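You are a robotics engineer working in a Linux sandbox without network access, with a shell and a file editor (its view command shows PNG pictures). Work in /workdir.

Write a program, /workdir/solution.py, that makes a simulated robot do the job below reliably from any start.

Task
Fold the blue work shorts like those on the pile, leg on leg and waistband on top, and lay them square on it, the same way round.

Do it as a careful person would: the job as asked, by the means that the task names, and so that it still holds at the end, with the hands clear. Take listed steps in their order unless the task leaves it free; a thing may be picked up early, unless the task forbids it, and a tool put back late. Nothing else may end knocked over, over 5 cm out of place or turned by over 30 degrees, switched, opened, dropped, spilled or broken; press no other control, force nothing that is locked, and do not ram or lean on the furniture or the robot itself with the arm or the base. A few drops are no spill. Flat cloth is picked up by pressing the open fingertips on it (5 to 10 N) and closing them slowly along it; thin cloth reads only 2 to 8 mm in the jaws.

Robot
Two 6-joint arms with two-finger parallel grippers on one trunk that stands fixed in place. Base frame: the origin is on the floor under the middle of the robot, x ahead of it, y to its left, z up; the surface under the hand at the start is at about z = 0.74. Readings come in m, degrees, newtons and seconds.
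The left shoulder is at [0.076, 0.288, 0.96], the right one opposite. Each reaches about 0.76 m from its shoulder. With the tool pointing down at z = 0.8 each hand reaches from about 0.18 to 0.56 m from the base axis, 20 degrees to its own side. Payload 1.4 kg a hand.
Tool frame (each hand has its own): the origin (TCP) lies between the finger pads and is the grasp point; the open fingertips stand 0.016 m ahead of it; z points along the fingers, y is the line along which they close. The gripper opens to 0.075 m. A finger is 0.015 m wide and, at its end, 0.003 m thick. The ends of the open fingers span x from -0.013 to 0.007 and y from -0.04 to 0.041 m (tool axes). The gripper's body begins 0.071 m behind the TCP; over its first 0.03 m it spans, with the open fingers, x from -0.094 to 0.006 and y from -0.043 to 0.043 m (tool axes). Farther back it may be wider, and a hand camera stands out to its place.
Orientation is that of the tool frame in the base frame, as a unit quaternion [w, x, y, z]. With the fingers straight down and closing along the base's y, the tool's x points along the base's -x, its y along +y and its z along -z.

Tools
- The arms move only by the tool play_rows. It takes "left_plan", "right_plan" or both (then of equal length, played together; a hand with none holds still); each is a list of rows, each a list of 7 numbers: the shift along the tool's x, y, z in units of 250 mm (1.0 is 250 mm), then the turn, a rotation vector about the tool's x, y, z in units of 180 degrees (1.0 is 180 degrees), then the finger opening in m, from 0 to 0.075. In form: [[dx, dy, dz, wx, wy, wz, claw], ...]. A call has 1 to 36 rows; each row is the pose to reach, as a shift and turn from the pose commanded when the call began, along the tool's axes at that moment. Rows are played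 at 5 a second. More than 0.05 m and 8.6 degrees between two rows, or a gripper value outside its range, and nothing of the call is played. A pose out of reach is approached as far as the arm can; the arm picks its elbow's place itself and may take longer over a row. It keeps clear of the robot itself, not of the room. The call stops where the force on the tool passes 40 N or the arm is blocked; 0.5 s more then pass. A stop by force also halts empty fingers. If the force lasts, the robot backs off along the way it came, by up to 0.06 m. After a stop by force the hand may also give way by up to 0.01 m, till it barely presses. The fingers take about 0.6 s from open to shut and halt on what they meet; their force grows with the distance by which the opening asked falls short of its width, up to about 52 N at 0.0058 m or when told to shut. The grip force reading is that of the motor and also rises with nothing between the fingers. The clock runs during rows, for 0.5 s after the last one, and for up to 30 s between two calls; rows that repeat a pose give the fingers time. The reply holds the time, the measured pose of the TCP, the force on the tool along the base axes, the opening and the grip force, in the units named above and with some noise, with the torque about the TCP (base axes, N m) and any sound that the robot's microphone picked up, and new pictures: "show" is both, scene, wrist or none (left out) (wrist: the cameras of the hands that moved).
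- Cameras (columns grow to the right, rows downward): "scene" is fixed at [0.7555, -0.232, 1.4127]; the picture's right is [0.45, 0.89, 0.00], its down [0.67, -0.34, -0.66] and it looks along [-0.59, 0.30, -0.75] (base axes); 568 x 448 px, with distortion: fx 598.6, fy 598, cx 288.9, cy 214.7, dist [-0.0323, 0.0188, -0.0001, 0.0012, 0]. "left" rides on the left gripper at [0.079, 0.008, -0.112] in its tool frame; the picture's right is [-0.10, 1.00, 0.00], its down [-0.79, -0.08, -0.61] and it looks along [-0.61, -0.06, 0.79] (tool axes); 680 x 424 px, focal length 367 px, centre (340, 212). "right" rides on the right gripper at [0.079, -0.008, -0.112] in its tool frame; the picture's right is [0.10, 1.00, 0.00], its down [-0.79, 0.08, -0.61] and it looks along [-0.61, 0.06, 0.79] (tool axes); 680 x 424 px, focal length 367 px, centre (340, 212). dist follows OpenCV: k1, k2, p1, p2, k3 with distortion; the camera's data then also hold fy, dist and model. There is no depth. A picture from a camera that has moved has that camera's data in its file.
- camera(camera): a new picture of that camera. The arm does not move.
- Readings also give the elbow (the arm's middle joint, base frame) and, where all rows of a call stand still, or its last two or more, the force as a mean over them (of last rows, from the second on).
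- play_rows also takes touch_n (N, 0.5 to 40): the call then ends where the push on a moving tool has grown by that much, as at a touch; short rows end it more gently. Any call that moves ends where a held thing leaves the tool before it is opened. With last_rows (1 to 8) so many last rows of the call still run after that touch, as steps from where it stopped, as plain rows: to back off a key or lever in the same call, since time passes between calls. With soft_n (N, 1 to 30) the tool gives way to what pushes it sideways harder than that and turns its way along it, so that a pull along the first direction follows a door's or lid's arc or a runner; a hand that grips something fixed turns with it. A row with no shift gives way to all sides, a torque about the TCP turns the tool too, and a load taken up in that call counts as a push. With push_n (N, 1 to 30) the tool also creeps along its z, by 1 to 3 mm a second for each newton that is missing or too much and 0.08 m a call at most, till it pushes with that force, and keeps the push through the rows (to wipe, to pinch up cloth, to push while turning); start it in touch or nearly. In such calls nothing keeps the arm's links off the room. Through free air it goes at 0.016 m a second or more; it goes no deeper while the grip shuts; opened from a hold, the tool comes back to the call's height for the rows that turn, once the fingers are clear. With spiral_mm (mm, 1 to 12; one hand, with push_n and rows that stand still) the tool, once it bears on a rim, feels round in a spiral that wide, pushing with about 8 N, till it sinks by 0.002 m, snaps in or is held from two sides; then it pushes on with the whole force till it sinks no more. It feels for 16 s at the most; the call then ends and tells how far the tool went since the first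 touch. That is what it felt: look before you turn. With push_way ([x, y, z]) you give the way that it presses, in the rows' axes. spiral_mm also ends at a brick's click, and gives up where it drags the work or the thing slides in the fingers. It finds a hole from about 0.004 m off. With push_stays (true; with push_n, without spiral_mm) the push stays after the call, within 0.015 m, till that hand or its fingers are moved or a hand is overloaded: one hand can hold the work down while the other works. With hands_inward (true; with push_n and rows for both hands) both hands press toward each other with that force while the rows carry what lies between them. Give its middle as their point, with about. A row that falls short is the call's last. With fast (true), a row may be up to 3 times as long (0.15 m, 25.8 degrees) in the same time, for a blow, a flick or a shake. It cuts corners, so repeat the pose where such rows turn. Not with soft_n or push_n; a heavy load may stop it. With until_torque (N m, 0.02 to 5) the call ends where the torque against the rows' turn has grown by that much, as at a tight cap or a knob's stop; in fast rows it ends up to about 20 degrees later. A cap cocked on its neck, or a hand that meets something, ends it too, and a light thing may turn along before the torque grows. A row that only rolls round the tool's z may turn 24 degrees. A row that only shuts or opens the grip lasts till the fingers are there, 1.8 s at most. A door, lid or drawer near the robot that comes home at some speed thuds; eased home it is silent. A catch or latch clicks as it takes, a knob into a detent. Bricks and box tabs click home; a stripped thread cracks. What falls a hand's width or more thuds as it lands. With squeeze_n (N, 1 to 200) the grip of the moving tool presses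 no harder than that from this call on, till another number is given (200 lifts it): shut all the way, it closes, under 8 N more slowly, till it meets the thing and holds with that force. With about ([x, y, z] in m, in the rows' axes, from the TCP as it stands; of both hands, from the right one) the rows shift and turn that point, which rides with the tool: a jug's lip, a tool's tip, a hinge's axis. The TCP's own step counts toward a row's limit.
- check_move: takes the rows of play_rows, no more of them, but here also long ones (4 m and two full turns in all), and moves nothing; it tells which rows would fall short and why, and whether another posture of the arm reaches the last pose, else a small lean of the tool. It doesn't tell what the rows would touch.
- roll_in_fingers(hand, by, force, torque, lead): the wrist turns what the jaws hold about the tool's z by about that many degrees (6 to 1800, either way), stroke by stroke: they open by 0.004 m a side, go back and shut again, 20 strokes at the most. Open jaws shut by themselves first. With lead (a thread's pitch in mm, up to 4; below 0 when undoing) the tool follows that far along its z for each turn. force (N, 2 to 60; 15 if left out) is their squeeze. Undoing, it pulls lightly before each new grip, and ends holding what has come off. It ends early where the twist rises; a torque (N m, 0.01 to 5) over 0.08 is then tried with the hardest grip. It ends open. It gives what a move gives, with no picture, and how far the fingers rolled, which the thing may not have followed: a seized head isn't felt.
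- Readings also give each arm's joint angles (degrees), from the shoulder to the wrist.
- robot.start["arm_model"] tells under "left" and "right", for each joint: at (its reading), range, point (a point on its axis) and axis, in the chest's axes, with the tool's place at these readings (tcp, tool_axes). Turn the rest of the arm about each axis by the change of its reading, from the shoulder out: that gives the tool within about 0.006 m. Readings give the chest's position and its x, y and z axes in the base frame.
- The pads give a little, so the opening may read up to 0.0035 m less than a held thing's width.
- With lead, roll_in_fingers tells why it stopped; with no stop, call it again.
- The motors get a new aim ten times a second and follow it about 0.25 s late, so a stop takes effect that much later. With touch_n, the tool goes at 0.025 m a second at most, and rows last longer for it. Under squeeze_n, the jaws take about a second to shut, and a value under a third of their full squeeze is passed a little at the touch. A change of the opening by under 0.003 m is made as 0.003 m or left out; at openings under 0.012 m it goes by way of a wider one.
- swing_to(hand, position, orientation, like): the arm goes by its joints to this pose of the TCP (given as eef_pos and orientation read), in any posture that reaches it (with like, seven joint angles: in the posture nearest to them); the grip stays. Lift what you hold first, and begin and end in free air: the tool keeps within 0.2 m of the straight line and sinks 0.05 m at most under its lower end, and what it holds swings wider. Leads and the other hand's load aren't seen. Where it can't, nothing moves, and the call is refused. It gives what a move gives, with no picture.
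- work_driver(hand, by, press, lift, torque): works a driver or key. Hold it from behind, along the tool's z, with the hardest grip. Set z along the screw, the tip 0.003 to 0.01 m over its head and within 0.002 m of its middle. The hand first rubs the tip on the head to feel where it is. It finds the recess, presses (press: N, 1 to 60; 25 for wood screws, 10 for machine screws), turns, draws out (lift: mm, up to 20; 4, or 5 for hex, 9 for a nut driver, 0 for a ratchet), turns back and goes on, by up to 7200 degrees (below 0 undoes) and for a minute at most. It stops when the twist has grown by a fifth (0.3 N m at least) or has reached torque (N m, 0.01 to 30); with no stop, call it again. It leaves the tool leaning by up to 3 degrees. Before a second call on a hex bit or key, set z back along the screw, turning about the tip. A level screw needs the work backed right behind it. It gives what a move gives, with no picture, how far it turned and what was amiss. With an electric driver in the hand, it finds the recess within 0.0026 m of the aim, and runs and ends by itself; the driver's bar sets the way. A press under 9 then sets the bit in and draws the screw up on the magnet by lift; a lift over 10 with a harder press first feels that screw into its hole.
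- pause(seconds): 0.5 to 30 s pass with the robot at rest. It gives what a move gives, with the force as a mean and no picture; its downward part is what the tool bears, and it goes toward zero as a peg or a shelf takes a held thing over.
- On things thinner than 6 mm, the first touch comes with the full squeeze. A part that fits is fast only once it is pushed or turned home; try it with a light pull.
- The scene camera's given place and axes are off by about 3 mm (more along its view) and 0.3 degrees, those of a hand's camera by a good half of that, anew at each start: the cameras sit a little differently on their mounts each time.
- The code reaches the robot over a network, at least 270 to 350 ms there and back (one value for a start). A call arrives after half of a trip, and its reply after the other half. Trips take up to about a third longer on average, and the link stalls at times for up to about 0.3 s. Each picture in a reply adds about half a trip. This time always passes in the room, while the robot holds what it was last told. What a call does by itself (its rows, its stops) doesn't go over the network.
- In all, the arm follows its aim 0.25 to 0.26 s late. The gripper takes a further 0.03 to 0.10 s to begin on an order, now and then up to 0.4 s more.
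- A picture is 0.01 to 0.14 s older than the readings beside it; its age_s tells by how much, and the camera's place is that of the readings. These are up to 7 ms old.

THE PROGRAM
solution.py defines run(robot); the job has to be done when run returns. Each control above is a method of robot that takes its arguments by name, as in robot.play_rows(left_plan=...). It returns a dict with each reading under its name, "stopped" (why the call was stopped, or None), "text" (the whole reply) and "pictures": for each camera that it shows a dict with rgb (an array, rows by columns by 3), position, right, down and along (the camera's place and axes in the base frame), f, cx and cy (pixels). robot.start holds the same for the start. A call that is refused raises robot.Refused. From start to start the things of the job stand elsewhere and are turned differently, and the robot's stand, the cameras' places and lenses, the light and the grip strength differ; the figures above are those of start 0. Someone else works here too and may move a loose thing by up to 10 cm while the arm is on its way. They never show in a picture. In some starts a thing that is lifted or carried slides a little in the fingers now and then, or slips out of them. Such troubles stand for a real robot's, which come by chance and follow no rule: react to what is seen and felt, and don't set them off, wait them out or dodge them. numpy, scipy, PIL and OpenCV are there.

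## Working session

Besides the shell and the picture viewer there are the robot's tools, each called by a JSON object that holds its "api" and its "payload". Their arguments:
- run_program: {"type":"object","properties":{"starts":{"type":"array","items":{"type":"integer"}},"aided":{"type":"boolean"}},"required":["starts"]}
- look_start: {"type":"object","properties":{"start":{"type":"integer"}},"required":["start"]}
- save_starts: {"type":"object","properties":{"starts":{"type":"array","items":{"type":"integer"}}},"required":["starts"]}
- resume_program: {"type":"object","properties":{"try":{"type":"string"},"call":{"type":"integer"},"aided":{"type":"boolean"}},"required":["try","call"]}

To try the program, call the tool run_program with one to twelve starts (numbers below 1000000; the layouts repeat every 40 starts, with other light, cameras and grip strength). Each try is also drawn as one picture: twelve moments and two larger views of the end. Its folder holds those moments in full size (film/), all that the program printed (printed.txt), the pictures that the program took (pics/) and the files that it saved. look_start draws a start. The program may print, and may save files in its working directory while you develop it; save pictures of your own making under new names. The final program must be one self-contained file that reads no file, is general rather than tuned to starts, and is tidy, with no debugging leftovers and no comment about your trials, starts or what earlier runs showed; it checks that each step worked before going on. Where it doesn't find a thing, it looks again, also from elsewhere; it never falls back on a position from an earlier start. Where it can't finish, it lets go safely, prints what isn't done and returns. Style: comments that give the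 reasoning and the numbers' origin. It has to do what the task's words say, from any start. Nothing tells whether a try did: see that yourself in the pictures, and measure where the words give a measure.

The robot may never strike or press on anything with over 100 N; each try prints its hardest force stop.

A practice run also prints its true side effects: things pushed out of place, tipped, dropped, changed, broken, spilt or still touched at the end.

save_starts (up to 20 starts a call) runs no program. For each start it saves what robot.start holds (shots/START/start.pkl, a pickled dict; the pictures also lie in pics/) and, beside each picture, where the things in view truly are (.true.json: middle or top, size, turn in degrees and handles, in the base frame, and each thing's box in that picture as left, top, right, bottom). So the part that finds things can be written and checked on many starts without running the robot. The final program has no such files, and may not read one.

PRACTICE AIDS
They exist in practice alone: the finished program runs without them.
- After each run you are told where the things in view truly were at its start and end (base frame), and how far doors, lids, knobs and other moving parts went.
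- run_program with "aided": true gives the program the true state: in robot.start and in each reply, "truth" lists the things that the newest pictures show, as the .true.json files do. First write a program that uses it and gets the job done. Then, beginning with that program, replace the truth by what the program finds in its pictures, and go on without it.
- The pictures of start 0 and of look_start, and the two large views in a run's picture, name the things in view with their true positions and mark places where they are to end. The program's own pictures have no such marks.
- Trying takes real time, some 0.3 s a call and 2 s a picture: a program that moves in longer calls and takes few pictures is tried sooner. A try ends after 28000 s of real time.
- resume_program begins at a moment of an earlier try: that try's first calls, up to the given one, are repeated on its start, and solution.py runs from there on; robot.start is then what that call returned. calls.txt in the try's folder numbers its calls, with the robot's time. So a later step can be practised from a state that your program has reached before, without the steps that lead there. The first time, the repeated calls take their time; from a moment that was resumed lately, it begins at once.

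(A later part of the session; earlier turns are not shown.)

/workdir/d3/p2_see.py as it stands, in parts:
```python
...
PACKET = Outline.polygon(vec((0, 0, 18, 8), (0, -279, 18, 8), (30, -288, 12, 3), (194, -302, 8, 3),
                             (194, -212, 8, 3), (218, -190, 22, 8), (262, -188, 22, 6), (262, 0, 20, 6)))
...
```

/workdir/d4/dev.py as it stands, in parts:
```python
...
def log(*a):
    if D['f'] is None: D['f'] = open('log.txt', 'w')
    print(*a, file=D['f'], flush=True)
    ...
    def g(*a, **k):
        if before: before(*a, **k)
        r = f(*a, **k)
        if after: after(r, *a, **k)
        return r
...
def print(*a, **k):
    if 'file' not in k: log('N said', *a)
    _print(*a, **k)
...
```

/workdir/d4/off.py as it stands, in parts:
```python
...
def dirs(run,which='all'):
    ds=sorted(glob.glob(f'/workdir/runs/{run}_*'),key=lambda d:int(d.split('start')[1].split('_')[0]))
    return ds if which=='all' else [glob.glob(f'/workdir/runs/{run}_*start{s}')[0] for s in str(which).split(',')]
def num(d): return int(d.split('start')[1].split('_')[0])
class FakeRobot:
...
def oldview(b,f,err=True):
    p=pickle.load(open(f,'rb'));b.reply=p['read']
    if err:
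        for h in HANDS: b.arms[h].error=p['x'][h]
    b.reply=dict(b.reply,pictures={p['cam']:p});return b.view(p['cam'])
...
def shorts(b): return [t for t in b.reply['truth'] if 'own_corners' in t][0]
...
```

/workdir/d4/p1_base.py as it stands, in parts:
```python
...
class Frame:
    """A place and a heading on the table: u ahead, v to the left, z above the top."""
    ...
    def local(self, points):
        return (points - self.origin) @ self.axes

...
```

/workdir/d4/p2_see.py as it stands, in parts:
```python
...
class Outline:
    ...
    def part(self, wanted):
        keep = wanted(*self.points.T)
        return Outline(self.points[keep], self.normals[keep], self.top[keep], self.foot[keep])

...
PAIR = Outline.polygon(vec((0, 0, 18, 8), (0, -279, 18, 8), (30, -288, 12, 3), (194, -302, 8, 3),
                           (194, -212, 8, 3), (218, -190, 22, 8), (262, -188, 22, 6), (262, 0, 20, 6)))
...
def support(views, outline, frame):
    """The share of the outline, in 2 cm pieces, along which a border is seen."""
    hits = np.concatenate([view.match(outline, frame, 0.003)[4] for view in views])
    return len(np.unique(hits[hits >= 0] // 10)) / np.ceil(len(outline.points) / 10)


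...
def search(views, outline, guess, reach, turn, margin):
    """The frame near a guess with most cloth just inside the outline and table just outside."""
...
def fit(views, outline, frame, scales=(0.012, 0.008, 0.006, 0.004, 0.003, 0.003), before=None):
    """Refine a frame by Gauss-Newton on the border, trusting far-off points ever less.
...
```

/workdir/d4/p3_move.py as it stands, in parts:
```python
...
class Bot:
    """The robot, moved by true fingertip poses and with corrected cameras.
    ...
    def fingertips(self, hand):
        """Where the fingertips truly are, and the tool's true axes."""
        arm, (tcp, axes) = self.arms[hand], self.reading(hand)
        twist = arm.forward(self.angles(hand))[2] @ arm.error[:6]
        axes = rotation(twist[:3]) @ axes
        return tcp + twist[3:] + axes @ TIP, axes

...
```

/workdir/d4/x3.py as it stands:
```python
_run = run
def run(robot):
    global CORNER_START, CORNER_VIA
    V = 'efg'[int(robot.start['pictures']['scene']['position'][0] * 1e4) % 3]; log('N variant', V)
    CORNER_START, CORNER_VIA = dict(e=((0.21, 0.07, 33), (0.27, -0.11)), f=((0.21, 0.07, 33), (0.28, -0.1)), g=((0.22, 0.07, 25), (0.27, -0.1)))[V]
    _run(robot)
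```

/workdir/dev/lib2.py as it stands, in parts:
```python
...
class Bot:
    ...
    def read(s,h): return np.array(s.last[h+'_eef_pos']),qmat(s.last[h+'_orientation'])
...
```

View /workdir/pics/m.jpg

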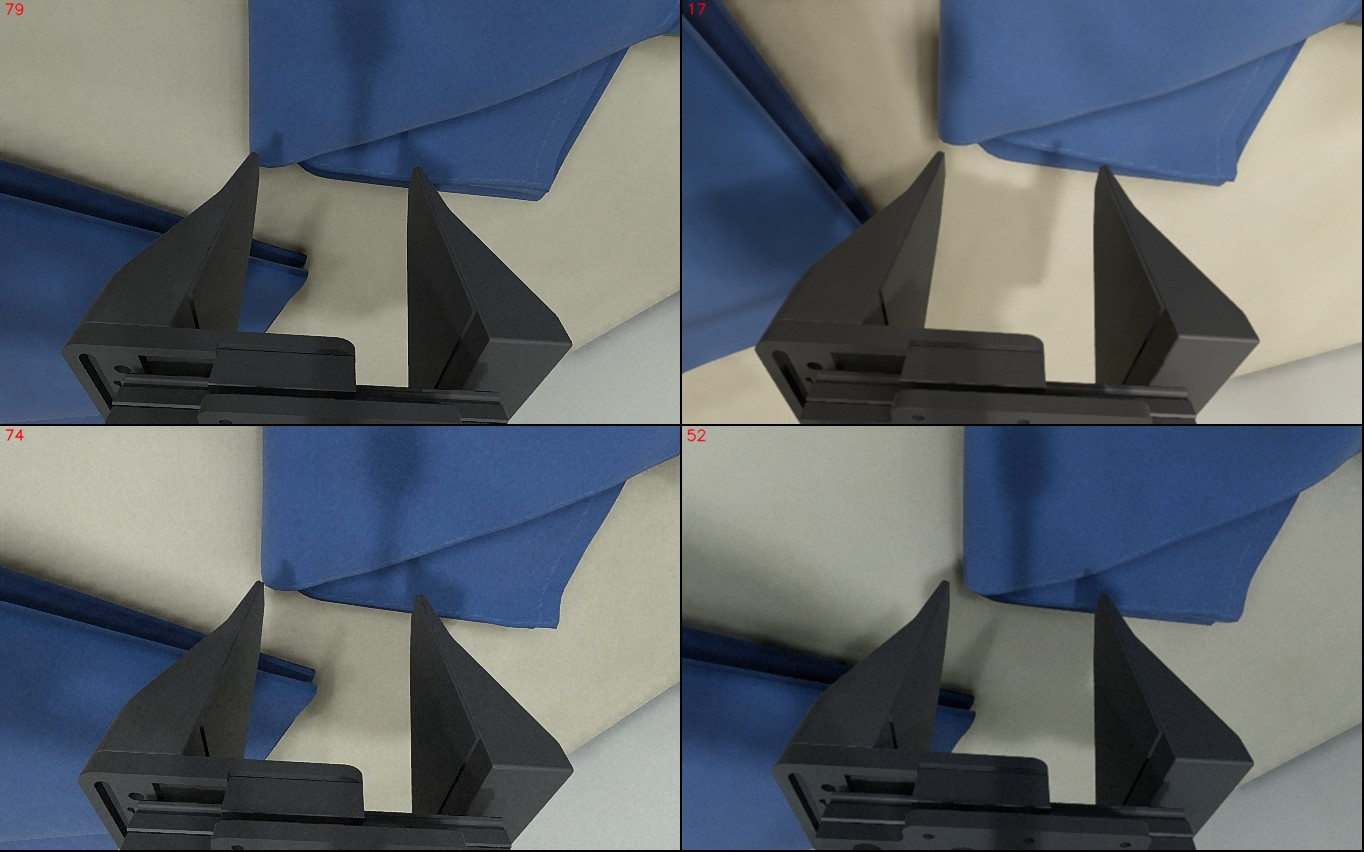

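```bash
cd /workdir/d4; cat > t17.py <<'E'
from off import *
import re
EDGE=PAIR.part(lambda u,v:(u<0.003)&(v<-0.15))
CORN=PAIR.part(lambda u,v:(u<0.12)&(v<-0.15))
for run in sys.argv[1].split(','):
  for d in dirs(run):
    fs=sorted(glob.glob(d+'/s???_pullontopile_r.pkl'))
    if not fs: continue
    L=open(d+'/log.txt').read().split('\n');i=[k for k,l in enumerate(L) if l.startswith('N start')][0]
    l=[l for l in L[:i] if l.startswith('N PAIR.line') or l.startswith('N PACKET.line')][-1].split('(')[1].split(')')[0].split();P=Frame((float(l[0])/1000,float(l[1])/1000),float(l[2]))
    b=Bot(FakeRobot(num(d)));v=oldview(b,fs[0]);tip,ax=b.fingertips('right');F=fit([v],CORN,P)
    mv=[l for l in L[i:] if l.startswith('[')][:4];pos=[np.array(re.search(r'\|r \[([-\d ]+)\]',l).group(1).split(),float)/1000 for l in mv];g=[re.search(r' g([\d.]+)',l).group(1) for l in mv]
    c=shorts(b)['corners'];c=P.local(np.array(c))*1000;c=c[np.argmin(np.linalg.norm(c[:,:2]-(0,-279),axis=1))]
    print(run,num(d),'hover fit',(P.local(F(0,-0.279))[:2]*1000-(0,-279)).round(),round(F.heading-P.heading,1),'sup',round(support([v],CORN,F),2),'truecorner',c.round(),'pressed mid in F',(F.local(pos[1])*1000).round(),'shut',(F.local(pos[2])*1000).round(),g[2:])
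E
python3 t17.py 018,019
```

```text
018 0 hover fit [-4. -3.] 0.2 sup 0.85 truecorner [   0. -277.   15.] pressed mid in F [  25. -254.    2.] shut [  19. -256.    8.] ['8.7', '8.0']
018 8 hover fit [-4. -4.] -1.4 sup 0.85 truecorner [  -1. -282.    5.] pressed mid in F [  19. -249.    2.] shut [  15. -247.    7.] ['7.6', '6.8']
018 10 hover fit [-5. -1.] -3.8 sup 0.69 truecorner [  -8. -273.   13.] pressed mid in F [  24. -253.    2.] shut [  16. -252.    4.] ['8.6', '7.5']
018 15 hover fit [-3. -2.] -0.9 sup 0.85 truecorner [   2. -277.    7.] pressed mid in F [  22. -251.    3.] shut [  15. -250.    5.] ['7.2', '7.0']
018 17 hover fit [-10.   7.] -4.8 sup 0.62 truecorner [   2. -283.    2.] pressed mid in F [  27. -257.    2.] shut [  12. -259.    0.] ['8.3', '4.3']
018 18 hover fit [-7.  5.] -3.4 sup 0.85 truecorner [  -1. -274.   13.] pressed mid in F [  23. -256.    2.] shut [  16. -255.    5.] ['8.1', '7.4']
018 19 hover fit [-8. -4.] -1.5 sup 0.85 truecorner [  -3. -284.    9.] pressed mid in F [  27. -249.    8.] shut [  14. -248.    3.] ['10.1', '8.6']
018 21 hover fit [-7.  4.] -3.8 sup 0.69 truecorner [  -9. -269.   13.] pressed mid in F [  24. -257.    1.] shut [  18. -255.    4.] ['9.7', '8.8']
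018 22 hover fit [-8.  9.] -3.6 sup 0.54 truecorner [   2. -283.    4.] pressed mid in F [  29. -261.    2.] shut [  14. -259.    1.] ['8.4', '8.0']
018 23 hover fit [-4. -0.] -0.6 sup 0.85 truecorner [  -4. -278.    4.] pressed mid in F [  24. -252.    1.] shut [  12. -250.    2.] ['8.0', '7.7']
018 24 hover fit [-2. -3.] -0.1 sup 0.77 truecorner [  -1. -277.   17.] pressed mid in F [  21. -251.    3.] shut [  19. -252.    7.] ['7.7', '7.5']
018 25 hover fit [-4. -3.] -0.4 sup 0.85 truecorner [  -6. -277.   14.] pressed mid in F [  23. -250.    7.] shut [  12. -251.    8.] ['6.1', '6.0']
019 52 hover fit [2. 0.] -0.5 sup 0.85 truecorner [  -7. -275.    7.] pressed mid in F [  17. -254.    5.] shut [  12. -253.    6.] ['7.9', '7.0']
019 64 hover fit [-2. -7.] 0.7 sup 0.77 truecorner [   1. -277.    5.] pressed mid in F [  21. -247.    2.] shut [  20. -246.    6.] ['7.8', '7.0']
019 65 hover fit [-4. -1.] -2.1 sup 0.85 truecorner [  -4. -274.   16.] pressed mid in F [  19. -252.    5.] shut [   9. -252.    4.] ['8.5', '7.0']
019 66 hover fit [-3. -1.] -0.8 sup 0.85 truecorner [   4. -273.   18.] pressed mid in F [  18. -254.    0.] shut [  14. -249.    4.] ['7.1', '6.3']
019 68 hover fit [-1. -5.] 0.9 sup 0.69 truecorner [  -1. -277.    5.] pressed mid in F [  19. -250.    2.] shut [  14. -249.    4.] ['8.6', '7.8']
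019 69 hover fit [-6. -2.] -1.7 sup 0.85 truecorner [  -2. -277.   11.] pressed mid in F [  22. -250.    0.] shut [  14. -248.    4.] ['8.0', '7.1']
019 70 hover fit [-6.  2.] -2.1 sup 0.85 truecorner [  -3. -275.   11.] pressed mid in F [  22. -253.    0.] shut [  18. -250.    3.] ['8.5', '7.7']
019 72 hover fit [-2.  4.] -0.6 sup 0.85 truecorner [  -2. -275.   18.] pressed mid in F [  23. -259.    3.] shut [  21. -257.    3.] ['8.4', '7.7']
019 73 hover fit [-5. -1.] -0.9 sup 0.77 truecorner [  -2. -278.    7.] pressed mid in F [  21. -253.    1.] shut [  16. -251.    4.] ['6.9', '6.7']
019 74 hover fit [-10.   0.] -2.0 sup 0.85 truecorner [   4. -280.   11.] pressed mid in F [  23. -253.   -3.] shut [  19. -253.    3.] ['7.8', '7.1']
019 79 hover fit [-9. -1.] -1.4 sup 0.85 truecorner [   2. -279.   16.] pressed mid in F [  26. -251.    0.] shut [  12. -252.   -1.] ['6.4', '3.5']
```

```bash
cd /workdir/d4; ls; cat mk.sh; wc -l p*.py dev.py x3.py; cat p1_base.py
```

```text
dev.py
dry.py
lg.sh
mk.sh
off.py
ov.py
p1_base.py
p2_see.py
p3_move.py
p4_steps.py
sm.py
t10.py
t11.py
t12.py
t13.py
t14.py
t15.py
t16.py
t17.py
t9.py
x3.py
#!/bin/bash
cd /workdir/d4; cat p1_base.py p2_see.py p3_move.py p4_steps.py "$@" > ../solution.py; python3 -m py_compile ../solution.py && date
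   88 p1_base.py
  292 p2_see.py
  208 p3_move.py
  470 p4_steps.py
   87 dev.py
    6 x3.py
 1151 total
"""Fold the blue work shorts like those on the pile and lay them square on it.

The shorts lie flat, waistband toward the robot, and the pile stands to their right.
The left half is laid on the right half, first at the waist and then at the hem; the
waistband is carried over to the hems; the folded pair is drawn onto the pile by a corner.

Blue cloth stands out against the pale table, and each stage of the folding has a known
outline. Fitting that outline to the pictures tells both where the shorts are and whether
a step has worked. Lengths are in m, angles in degrees and forces in N unless noted.
"""
from collections import namedtuple

import cv2
import numpy as np
from scipy.ndimage import map_coordinates
from scipy.spatial import cKDTree
from scipy.spatial.transform import Rotation

HANDS = ("left", "right")
SIDE = {"left": 1, "right": -1}
TABLE = 0.74                      # height of the table top, from the task
ZERO = np.zeros(3)


class Failed(Exception):
    """A step did not work; the text says what was seen or felt."""


# ---------------------------------------------------------------- geometry

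def vec(*values):
    return np.array(values, float)


def up(height):
    return vec(0, 0, height)


def rotation(vector):
    return cv2.Rodrigues(np.asarray(vector, float))[0]


def rotation_vector(matrix):
    return Rotation.from_matrix(matrix).as_rotvec()


def about_z(degrees):
    return rotation(up(np.radians(degrees)))


def toward(heading):
    return about_z(heading)[:, 0]


def heading_of(vector):
    return np.degrees(np.arctan2(vector[1], vector[0]))


def lean(degrees, heading):
    """The turn that swings downward fingers out toward a heading."""
    return rotation(np.radians(degrees) * toward(heading - 90))


def pointing_down(heading, tilt=0.0):
    """Fingers down, closing across the heading; the hand's camera looks along it."""
    return lean(tilt, heading) @ about_z(heading) @ np.diag([-1.0, 1.0, -1.0])


class Frame:
    """A place and a heading on the table: u ahead, v to the left, z above the top."""

    def __init__(self, origin, heading):
        self.origin = vec(origin[0], origin[1], TABLE)
        self.heading = heading
        self.axes = about_z(heading)
        self.u, self.v = self.axes[:, 0], self.axes[:, 1]

    def __call__(self, u, v, z=0.0):
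        return self.origin + self.axes @ vec(u, v, z)

    def local(self, points):
        return (points - self.origin) @ self.axes

    def placed(self, points):
        return self.origin + points @ self.axes.T

    def at(self, u, v, turn=0.0):
        return Frame(self(u, v), self.heading + turn)
```

```bash
cd /workdir/d4; cat p2_see.py
```

```text
# ---------------------------------------------------------------- outlines

class Outline:
    """An outline as points 2 mm apart, with outward normals.

    A camera above the thing sees the top of its rim against the table, a camera
    beside it the foot of the rim, so each point has both heights.
    """

    def __init__(self, points, normals, top, foot):
        self.points, self.normals, self.top, self.foot = points, normals, top, foot
        self.tree = cKDTree(points)

    @classmethod
    def polygon(cls, corners):
        """From anticlockwise corners (u, v, top, foot) in mm."""
        ring = np.vstack([corners, corners[:1]]) / 1000
        run = np.r_[0, np.cumsum(np.linalg.norm(np.diff(ring[:, :2], axis=0), axis=1))]
        dense = np.stack([np.interp(np.arange(0, run[-1], 0.002), run, c) for c in ring.T], 1)
        along = np.roll(dense[:, :2], -1, 0) - np.roll(dense[:, :2], 1, 0)
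        along /= np.linalg.norm(along, axis=1)[:, None]
        return cls(dense[:, :2], along[:, ::-1] * (1, -1), dense[:, 2], dense[:, 3])

    def part(self, wanted):
        keep = wanted(*self.points.T)
        return Outline(self.points[keep], self.normals[keep], self.top[keep], self.foot[keep])

    def raised(self, height):
        return Outline(self.points, self.normals, self.top + height, self.foot + height)


# The garment's cut, measured in calibrated pictures. Its frame is at the middle of the
# waistband's edge, with u toward the hems. The left half (u, v, height in mm) runs from
# the crotch along the inner seam, the hem, the side seam and the waistband.
LEFT_HALF = vec((293, 1, 2), (299, 9, 2), (318, 17, 2), (474, 34, 3), (480, 44, 4), (480, 272, 4),
                (482, 304, 7), (480, 313, 7), (472, 315, 6), (314, 301, 4), (304, 297, 4),
                (287, 285, 4), (264, 284, 4), (230, 278, 4), (183, 265, 5), (150, 253, 5),
                (95, 228, 5), (44, 199, 5), (6, 197, 8), (0, 190, 7), (2, 150, 4))[:, [0, 1, 2, 2]]
RIGHT_HALF = LEFT_HALF[::-1] * (1, -1, 1, 1)
LENGTH, HEM_WIDTH = 0.48, 0.311   # from the waistband to the hems; from the middle to a hem's corner
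FLAT = Outline.polygon(np.vstack([RIGHT_HALF, LEFT_HALF]))
WAIST = FLAT.part(lambda u, v: u < 0.14)
HEM_CORNER = FLAT.part(lambda u, v: (u > 0.38) & (v > 0.2))

# Leg on leg: the right half, twice as thick, with a fold from the crotch to the waistband.
HALF = Outline.polygon(np.vstack([RIGHT_HALF[:-2] * (1, 1, 0, 0) + (0, 0, 8, 3),
                                  [(290, -4, 9, 4), (0, -4, 11, 6)]]))
LEGS = HALF.part(lambda u, v: u > 0.35)
BAND = HALF.part(lambda u, v: u < 0.14)
WAIST_FOLDED = HALF.part(lambda u, v: (u < 0.08) | (v < -0.15))   # whatever the left leg does

# A folded pair, measured on the pile. Its frame is at the near left corner, where both
# folds meet; the hems end at u = 194 mm and the waistband lies 68 mm beyond them.
PAIR = Outline.polygon(vec((0, 0, 18, 8), (0, -279, 18, 8), (30, -288, 12, 3), (194, -302, 8, 3),
                           (194, -212, 8, 3), (218, -190, 22, 8), (262, -188, 22, 6), (262, 0, 20, 6)))
PAIR_WITHOUT_BAND = PAIR.part(lambda u, v: (u < 0.17) | (v < -0.22))
MIDDLE = vec(0.131, -0.151)
FOLD = vec(LENGTH - 0.194, -0.005)          # the pair's frame in that of the unfolded shorts
PILE, ON_PILE = PAIR.raised(0.012), PAIR.raised(0.032)   # the pile is 32 mm high


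# ---------------------------------------------------------------- seeing

class View:
    """One picture, reduced to cloth and table pixels and the rays along their border."""

    def __init__(self, picture, hand=None, pivot=None, lever=None):
        self.hand, self.lever = hand, lever
        self.given = (np.array(picture["position"]),
                      np.array([picture["right"], picture["down"], picture["along"]]))
        self.pivot = self.given[0] if pivot is None else pivot
        self.position, self.axes = self.given
        self.focal = vec(picture["f"], picture.get("fy", picture["f"]))
        self.centre = vec(picture["cx"], picture["cy"])
        self.distortion = np.array(picture.get("dist", np.zeros(5)))

        # Blueness is a ratio, so shadows hardly change it: the cloth has over 0.2, the
        # table under 0. Brightness counts relative to the table's, as the light varies.
        image = cv2.GaussianBlur(picture["rgb"].astype(np.float32), (0, 0), 0.8)
        red, blue = image[..., 0], image[..., 2]
        blueness = (blue - red) / (blue + red + 8)
        table = np.percentile(np.r_[red[(blueness < 0.04) & (red > 110)], 140], 75)
        bare = (blueness < 0.04) & (red > 0.5 * table)
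        grey = ((blueness < 0.17) & ~bare & (image.max(2) < 0.6 * table)).astype(np.uint8)
        robot = cv2.dilate(cv2.morphologyEx(grey, cv2.MORPH_OPEN, np.ones((5, 5))), np.ones((7, 7)))
        self.kind = ((blueness > 0.13) * 1.0 - bare).astype(np.float32) * (robot == 0)
        pixels, outward = self._border(red, blue, blueness, table)
        self.border, self.beyond = self._rays(pixels), self._rays(pixels + 3 * outward)

    @staticmethod
    def _border(red, blue, blueness, table):
        """Sub-pixel points, and their outward directions, where cloth meets bright table.

        Where the dark fingers cover the cloth, the far side is not bright: that is no border.
        """
        cloth = (blueness > 0.13).astype(np.uint8)
        rim = np.argwhere(cloth > cv2.erode(cloth, np.ones((3, 3))))[::3]
        slope = np.stack(np.gradient(cv2.GaussianBlur(cloth.astype(np.float32), (0, 0), 2)), -1)
        outward = -slope[rim[:, 0], rim[:, 1]]
        outward /= np.linalg.norm(outward, axis=1)[:, None] + 1e-9
        steps = np.arange(-5, 5.1, 0.5)
        across = np.moveaxis(rim[:, None] + steps[:, None] * outward[:, None], -1, 0)
        tint, light, level = (map_coordinates(a, across, order=1, mode="nearest")
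                              for a in (blueness, red, red - 0.8 * blue))
        middle = (level[:, 2] + level[:, -3]) / 2
        row, step = np.arange(len(rim)), np.argmax(level > middle[:, None], 1).clip(1)
        before, after = level[row, step - 1], level[row, step]
        offset = steps[step - 1] + 0.5 * (middle - before) / (after - before + 1e-9)
        clean = ((tint[:, 0] > 0.15) & (tint[:, -1] < 0.02) & (np.abs(offset) < 3)
                 & (light[:, -1] > np.maximum(0.47 * table, 1.6 * light[:, 0])))
        return (rim + offset[:, None] * outward)[clean, ::-1], outward[clean, ::-1]

    def _rays(self, pixels):
        plane = (pixels - self.centre) / self.focal
        if len(plane):
            plane = cv2.undistortPoints(plane[:, None], np.eye(3), self.distortion)[:, 0]
        return np.c_[plane, np.ones(len(plane))]

    def _hit(self, rays, height):
        return self.position + rays * ((TABLE + height - self.position[2]) / rays[:, 2])[:, None]

    def correct(self, twist):
        """Turn the camera about its pivot and shift it, from the place that was given."""
        turn = rotation(twist[:3])
        self.position = self.pivot + turn @ (self.given[0] - self.pivot) + twist[3:]
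        self.axes = self.given[1] @ turn.T

    def shows(self, points):
        """For a grid of points: 1 where cloth is seen, -1 where bare table, 0 where neither."""
        seen = (points - self.position) @ self.axes.T
        plane = seen[..., :2] / np.maximum(seen[..., 2:], 1e-3)
        square = np.minimum((plane ** 2).sum(-1, keepdims=True), 1)
        plane = plane * (1 + self.distortion[0] * square + self.distortion[1] * square ** 2)
        pixel = np.clip(plane * self.focal + self.centre, -9, 9999).astype(np.float32)
        return cv2.remap(self.kind, pixel[..., 0], pixel[..., 1], cv2.INTER_NEAREST)

    def match(self, outline, frame, scale):
        """Pair the border with an outline.

        Gives for each border point where it lies, the direction in which its miss grows,
        the miss, a weight, and its outline point (-1 if over 5 mm from any). The weight
        falls off beyond the scale, and for far or slanting rays, which are less sure.
        """
        down = (self.border @ self.axes)[:, 2] < -0.2
        rays, beyond = self.border[down] @ self.axes, self.beyond[down] @ self.axes
        height = outline.top.mean()
        for _ in range(3):
            places = self._hit(rays, height)
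            distance, nearest = outline.tree.query(frame.local(places)[:, :2])
            normals = outline.normals[nearest] @ frame.axes[:2, :2].T
            slant = -(normals * rays[:, :2]).sum(1) / rays[:, 2]
            used, height = height, np.where(slant > 0, outline.top[nearest], outline.foot[nearest])
        facing = ((self._hit(beyond, used) - places)[:, :2] * normals).sum(1) > 0
        miss = ((frame.local(places)[:, :2] - outline.points[nearest]) * outline.normals[nearest]).sum(1)
        gradient = np.c_[normals, slant]
        noise = (np.linalg.norm(places - self.position, axis=1) / self.focal[0] * np.hypot(1, slant)
                 + 0.25 * np.abs(slant) * (outline.top - outline.foot)[nearest] + 0.0005)
        weight = facing / (1 + (distance / (scale + noise)) ** 2) ** 2 / (noise + scale / 2) ** 2 / 3
        return places, gradient, miss, weight, np.where(facing & (distance < 0.005 + noise), nearest, -1)


CELL = 0.005
GRID = np.stack(np.meshgrid(np.arange(0, 1.1, CELL), np.arange(-1.1, 1.0, CELL), [TABLE],
                            indexing="ij"), -1)[:, :, 0]


def evidence(views, points):
    """For a grid of points: 1 cloth, -1 bare, 0 unseen.

    Cloth can hide bare table but bare table cannot hide cloth, so it counts double.
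    """
    seen = np.array([view.shows(points) for view in views])
    return np.sign((seen > 0).sum(0) - 2 * (seen < 0).sum(0))


def conflict(views, outline, frame, margin=0.025):
    """The share of the visible outline with bare table well inside or cloth well outside.

    Seen at a slant, the rim covers a spot outside at one height, but not at both.
    """
    probes = [np.c_[outline.points + side * margin * outline.normals, height]
              for side, height in ((-1, outline.foot), (1, 0 * outline.top), (1, outline.top))]
    inside, low, high = evidence(views, frame.placed(np.array(probes)))
    outside = np.minimum(low, high)
    return np.sum((inside < 0) | (outside > 0)) / max(50, np.sum((inside != 0) | (outside != 0)))


def support(views, outline, frame):
    """The share of the outline, in 2 cm pieces, along which a border is seen."""
    hits = np.concatenate([view.match(outline, frame, 0.003)[4] for view in views])
    return len(np.unique(hits[hits >= 0] // 10)) / np.ceil(len(outline.points) / 10)


def borne_out(views, outline, frame):
    """Whether the views show the outline there; the fingers may hide a third of it."""
    return support(views, outline, frame) >= 0.6 and conflict(views, outline, frame) <= 0.15


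def search(views, outline, guess, reach, turn, margin):
    """The frame near a guess with most cloth just inside the outline and table just outside."""
    seen = evidence(views, GRID + up(outline.foot.mean()))
    middle = outline.points.mean(0)
    points, normals = outline.points[::6] - middle, outline.normals[::6]
    probes = np.vstack([points - margin * normals, points + margin * normals])
    wanted = np.repeat([1, -1], len(points))
    steps = np.arange(-reach, reach + 1e-6, margin / 2)
    centres = guess(*middle)[:2] + np.stack(np.meshgrid(steps, steps), -1).reshape(-1, 2)
    best = (-np.inf, guess)
    for heading in guess.heading + np.arange(-turn, turn + 1e-6, 2.5):
        spots = centres[:, None] + probes @ about_z(heading)[:2, :2].T
        cells = np.rint((spots - GRID[0, 0, :2]) / CELL).astype(int).clip(0, np.array(seen.shape) - 1)
        score = seen[cells[..., 0], cells[..., 1]] @ wanted
        if score.max() > best[0]:
            best = (score.max(), Frame(centres[score == score.max()].mean(0), heading).at(*-middle))
    return best[1]


def frame_slopes(places, gradient, frame):
    """How the misses change with the frame's shift along x and y and its turn."""
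    return -np.c_[gradient[:, :2], np.cross(places - frame.origin, gradient)[:, 2]]


def moved(frame, step):
    return Frame(frame.origin[:2] + step[:2], frame.heading + np.degrees(step[2]))


def fit(views, outline, frame, scales=(0.012, 0.008, 0.006, 0.004, 0.003, 0.003), before=None):
    """Refine a frame by Gauss-Newton on the border, trusting far-off points ever less.

    With views from before the thing was laid down, a border outside the outline counts
    only where it is new: an old one belongs to what lies underneath.
    """
    for scale in scales:
        normal, pull = np.diag(1 / vec(0.02, 0.02, 0.1) ** 2), np.zeros(3)
        for view in views:
            places, gradient, miss, weight, _ = view.match(outline, frame, scale)
            if before and len(places):
                old = min(before, key=lambda other: np.linalg.norm(other.position - view.position))
                new = old.shows((places - gradient * (0.005, 0.005, 0))[None])[0] < 0
                weight = weight * ((miss < 0) | new)
            slopes = frame_slopes(places, gradient, frame)
            normal += slopes.T @ (slopes * weight[:, None])
            pull += slopes.T @ (weight * miss)
        frame = moved(frame, -np.linalg.solve(normal, pull))
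    return frame


def locate(views, outline, guess, reach=0.12, turn=20):
    """The best frame for an outline; the reach covers a thing that was moved by 10 cm."""
    return fit(views, outline, search(views, outline, guess, reach, turn, 0.014))


def expect(what, views, outline, guess, reach=0.12, turn=20):
    """The frame of an outline that has to be in the views."""
    frame = locate(views, outline, guess, reach, turn)
    if not borne_out(views, outline, frame):
        raise Failed(f"the pictures do not show {what}")
    return frame


def calibrate(views, frame):
    """Fit the flat shorts and both arms' errors to all views at once.

    The hands truly lie millimetres and degrees from their readings, too far for a pinch
    at an edge. The shorts serve as the calibration target. Unknown are their frame; for
    each arm six joint offsets and the camera's turn and shift on its mount; and a small
    error of each view. The spreads (rad, m) follow the errors that the task names.
    """
    arm = np.r_[0.015, 0.015, 0.015, 0.03, 0.025, 0.04, [0.003] * 3, [0.002] * 3]
    own = [np.repeat((0.003, 0.0012) if view.hand else (0.005, 0.003), 3) for view in views]
    spread = np.concatenate([vec(0.1, 0.1, 0.3), arm, arm] + own)
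    levers = np.zeros((len(views), 6, len(spread)))
    for i, view in enumerate(views):
        levers[i, :, 27 + 6 * i:33 + 6 * i] = np.eye(6)
        if view.hand:
            first = 3 + 12 * HANDS.index(view.hand)
            levers[i, :, first:first + 12] = view.lever
    state = np.zeros(len(spread))
    for scale in (0.03, 0.03, 0.02, 0.015, 0.01, 0.006, 0.004, 0.002, 0.0015, 0.0012, 0.0012):
        normal, pull = np.diag(1 / spread ** 2), state / spread ** 2
        for view, lever in zip(views, levers):
            view.correct(lever @ state)
            places, gradient, miss, weight, _ = view.match(FLAT, frame, scale)
            slopes = np.c_[np.cross(places - view.pivot, gradient), gradient] @ lever
            slopes[:, :3] = frame_slopes(places, gradient, frame)
            normal += slopes.T @ (slopes * weight[:, None])
            pull += slopes.T @ (weight * miss)
        state -= np.linalg.solve(normal, pull)
        frame, state[:3] = moved(frame, state[:3]), 0
    return frame, {"left": state[3:15], "right": state[15:27]}
```

```bash
cd /workdir/d4; cat p3_move.py
```

```text
# ---------------------------------------------------------------- moving

TIP = vec(-0.003, 0, 0.016)       # middle of the fingertips in the tool frame, from the task
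JOINTS = [0, 1, 3, 4, 5, 6]       # the third of the seven readings is no joint
STIFFNESS = vec(80, 80, 80, 11, 11, 11)   # of the joints in N m / rad, measured by pressing on the table

# A waypoint: fingertip place, tool orientation, opening, force on the cloth. None keeps a value.
Way = namedtuple("Way", "tip axes gap force", defaults=(None,) * 4)


def cut(starts, ways, step, turn):
    """Waypoints of one or both hands, cut into equally many rows of at most a step and a turn.

    A change of force counts as well: each newton bends the arm by up to 6 mm and 0.8 degrees.
    """
    rows = {hand: [starts[hand]] for hand in ways}
    for together in zip(*ways.values()):
        legs, count = [], 1
        for hand, way in zip(ways, together):
            a = rows[hand][-1]
            b = Way(*(old if new is None else new for old, new in zip(a, way)))
            swing, load = rotation_vector(a.axes.T @ b.axes), np.linalg.norm(b.force - a.force)
            angle = np.linalg.norm(swing)
            count = max(count, (np.linalg.norm(b.tip - a.tip) + 0.016 * angle + 0.006 * load) / step,
                        (np.degrees(angle) + 0.8 * load) / turn)
            legs.append((hand, a, b, swing))
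        for hand, a, b, swing in legs:
            for t in np.linspace(0, 1, int(np.ceil(count)) + 1)[1:]:
                rows[hand].append(Way(a.tip + t * (b.tip - a.tip), a.axes @ rotation(t * swing),
                                      a.gap + t * (b.gap - a.gap), a.force + t * (b.force - a.force)))
    return {hand: row[1:] for hand, row in rows.items()}


class Arm:
    """Kinematics from the robot's arm model, and the arm's errors once they are known."""

    def __init__(self, model, chest):
        self.at = np.radians(model["at"])[JOINTS]
        self.points = np.array(model["point"])[JOINTS] + chest
        self.axes = np.array(model["axis"])[JOINTS]
        self.axes /= np.linalg.norm(self.axes, axis=1)[:, None]
        self.tcp = np.array(model["tcp"]) + chest
        self.tool = Rotation.from_matrix(np.array(model["tool_axes"]).T).as_matrix()
        self.least, self.most = np.radians(np.array(model["range"])[JOINTS] + (3, -3)).T
        self.least[2] = np.radians(35)      # an elbow that is nearly straight could flip over
        self.error = np.zeros(12)           # joint offsets, then the camera's turn and shift

    def forward(self, angles):
        """The TCP, the tool's axes and the Jacobian (turn, then shift)."""
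        turn, shift, points, axes = np.eye(3), np.zeros(3), [], []
        for point, axis, change in zip(self.points, self.axes, angles - self.at):
            points.append(turn @ point + shift)
            axes.append(turn @ axis)
            joint = rotation(axis * change)
            turn, shift = turn @ joint, shift + turn @ (point - joint @ point)
        tcp = turn @ self.tcp + shift
        return tcp, turn @ self.tool, np.hstack([axes, np.cross(axes, tcp - np.array(points))]).T

    def bearing(self, place):
        return heading_of(place - self.points[0])

    def distance(self, place):
        return np.linalg.norm((place - self.points[0])[:2])

    def inverse(self, tcp, axes, angles=None):
        """Joint angles for a pose, elbow up, and whether they reach it (damped least squares)."""
        if angles is None:
            angles = np.radians([self.bearing(tcp) * self.axes[0, 2], 25, 90, 55, 90, 0])
        scale = np.repeat([0.3, 1.0], 3)
        for _ in range(40):
            now, tool, jacobian = self.forward(angles)
            miss = scale * np.r_[cv2.Rodrigues(axes @ tool.T)[0][:, 0], tcp - now]
            if np.linalg.norm(miss) < 3e-4:
                return angles, True
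            jacobian *= scale[:, None]
            step = jacobian.T @ np.linalg.solve(jacobian @ jacobian.T + 1e-4 * np.eye(6), miss)
            step = np.clip(angles + step * min(1, 0.5 / np.abs(step).max()), self.least, self.most) - angles
            if np.abs(step).max() < 1e-4:
                break
            angles = angles + step
        return angles, False

    def reaching(self, tip, axes, heading=None):
        """The orientation, leaned outward no more than it takes for the fingertips to get there."""
        heading = self.bearing(tip) if heading is None else heading
        for tilt in range(0, 76, 3):
            leaned = lean(tilt, heading) @ axes
            if self.inverse(tip - leaned @ TIP, leaned)[1]:
                return leaned
        raise Failed(f"{np.round(tip, 2)} is out of reach")


class Bot:
    """The robot, moved by true fingertip poses and with corrected cameras.

    For each hand, goal is the true pose last aimed at and commanded the pose that was
    sent for it; the rows of a call count from the latter.
    """

    def __init__(self, robot):
        self.robot, self.reply = robot, robot.start
        chest = np.array(robot.start["chest position"])
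        self.arms = {hand: Arm(robot.start["arm_model"][hand], chest) for hand in HANDS}
        self.commanded, self.goal, self.lens = {}, {}, {}
        for hand in HANDS:
            tcp, axes = self.reading(hand)
            self.lens[hand] = (robot.start["pictures"][hand]["position"] - tcp) @ axes - TIP
            self.adopt(hand, min(self.gap(hand), 0.075))
        self.first_views = [self.view(camera) for camera in HANDS + ("scene",)]

    def gap(self, hand):
        return float(self.reply[hand + "_finger_gap"])

    def angles(self, hand):
        return np.radians(self.reply[hand + "_joint angles"])[JOINTS]

    def reading(self, hand):
        w, x, y, z = self.reply[hand + "_orientation"]
        return np.array(self.reply[hand + "_eef_pos"]), Rotation.from_quat([x, y, z, w]).as_matrix()

    def fingertips(self, hand):
        """Where the fingertips truly are, and the tool's true axes."""
        arm, (tcp, axes) = self.arms[hand], self.reading(hand)
        twist = arm.forward(self.angles(hand))[2] @ arm.error[:6]
        axes = rotation(twist[:3]) @ axes
        return tcp + twist[3:] + axes @ TIP, axes

    def adopt(self, hand, gap):
        """Take the measured pose as the commanded one, as the robot does after a stop."""
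        self.commanded[hand] = Way(*self.reading(hand), gap, ZERO)
        self.goal[hand] = Way(*self.fingertips(hand), gap, ZERO)

    def view(self, camera):
        """A camera's newest picture. The lever tells how the arm's errors turn and shift it."""
        picture = self.reply["pictures"][camera]
        if camera not in HANDS:
            return View(picture)
        arm, (tcp, axes) = self.arms[camera], self.reading(camera)
        lever = np.zeros((6, 12))
        lever[:, :6] = arm.forward(self.angles(camera))[2]
        lever[:3, 6:9] = lever[3:, 9:] = axes
        lever[3:, 6:9] = np.cross(axes.T, tcp - picture["position"]).T
        view = View(picture, camera, tcp, lever)
        view.correct(lever @ arm.error)
        return view

    def _commands(self, hand, rows):
        """The poses to ask for: less the arm's errors, plus the joints' give under the force.

        The soft joints are springs, so this sets a force better than the force reading can.
        """
        arm, angles, poses = self.arms[hand], self.angles(hand), []
        for tip, axes, gap, force in rows:
            tcp = tip - axes @ TIP
            angles = arm.inverse(tcp, axes, angles)[0]
            jacobian = arm.forward(angles)[2]
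            give = jacobian.T @ np.r_[np.cross(axes @ TIP, force), force] / STIFFNESS
            twist = jacobian @ (give - arm.error[:6])
            poses.append(Way(tcp + twist[3:], rotation(twist[:3]) @ axes, gap, ZERO))
        return poses

    def move(self, step=0.045, look=False, **ways):
        """Move one or both hands through waypoints; with look, return their views at the end.

        The rows stay just inside the limits of play_rows: 0.05 m, 8.6 degrees, 36 a call.
        Before a picture, one still row lets the arm come to rest.
        """
        goals = cut(self.goal, {hand: way + [Way()] * look for hand, way in ways.items()}, step, 7.8)
        rows = cut(self.commanded, {hand: self._commands(hand, goals[hand]) for hand in ways}, 0.0495, 8.5)
        count = len(next(iter(rows.values())))
        for first in range(0, count, 36):
            call = {"show": "wrist"} if look and first + 36 >= count else {}
            for hand in ways:
                tcp, axes = self.commanded[hand][:2]
                call[hand + "_plan"] = [
                    np.r_[(row.tip - tcp) @ axes / 0.25, rotation_vector(axes.T @ row.axes) / np.pi,
                          np.clip(row.gap, 0, 0.075)].tolist() for row in rows[hand][first:first + 36]]
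            try:
                self.reply = self.robot.play_rows(**call)
            except self.robot.Refused as refusal:
                raise Failed(f"a move was refused: {refusal}") from refusal
            trouble = self.reply["stopped"] or ("out of reach" in self.reply["text"] and "out of reach")
            for hand in ways:
                self.commanded[hand], self.goal[hand] = rows[hand][:first + 36][-1], goals[hand][-1]
                if trouble:
                    self.adopt(hand, self.commanded[hand].gap)
            if trouble:
                raise Failed(f"a move was stopped: {trouble}")
        return [self.view(hand) for hand in ways] if look else None

    def travel(self, look=False, **targets):
        """Go through free air with all joints turning evenly, which keeps every pose within reach."""
        ends, ways = {}, {}
        for hand, target in targets.items():
            goal = self.goal[hand]
            target = Way(*(old if new is None else new for old, new in zip(goal._replace(force=ZERO), target)))
            ends[hand] = [self.arms[hand].inverse(w.tip - w.axes @ TIP, w.axes)[0] for w in (goal, target)], target
        count = max(int(np.degrees(np.abs(b - a).max()) / 20) + 1 for (a, b), _ in ends.values())
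        for hand, ((a, b), target) in ends.items():
            ways[hand] = []
            for k in np.arange(1, count) / count:
                tcp, axes, _ = self.arms[hand].forward(a + k * (b - a))
                gap = self.goal[hand].gap + k * (target.gap - self.goal[hand].gap)
                ways[hand].append(Way(tcp + axes @ TIP, axes, gap, ZERO))
            ways[hand].append(target)
        return self.move(look=look, **ways)
```

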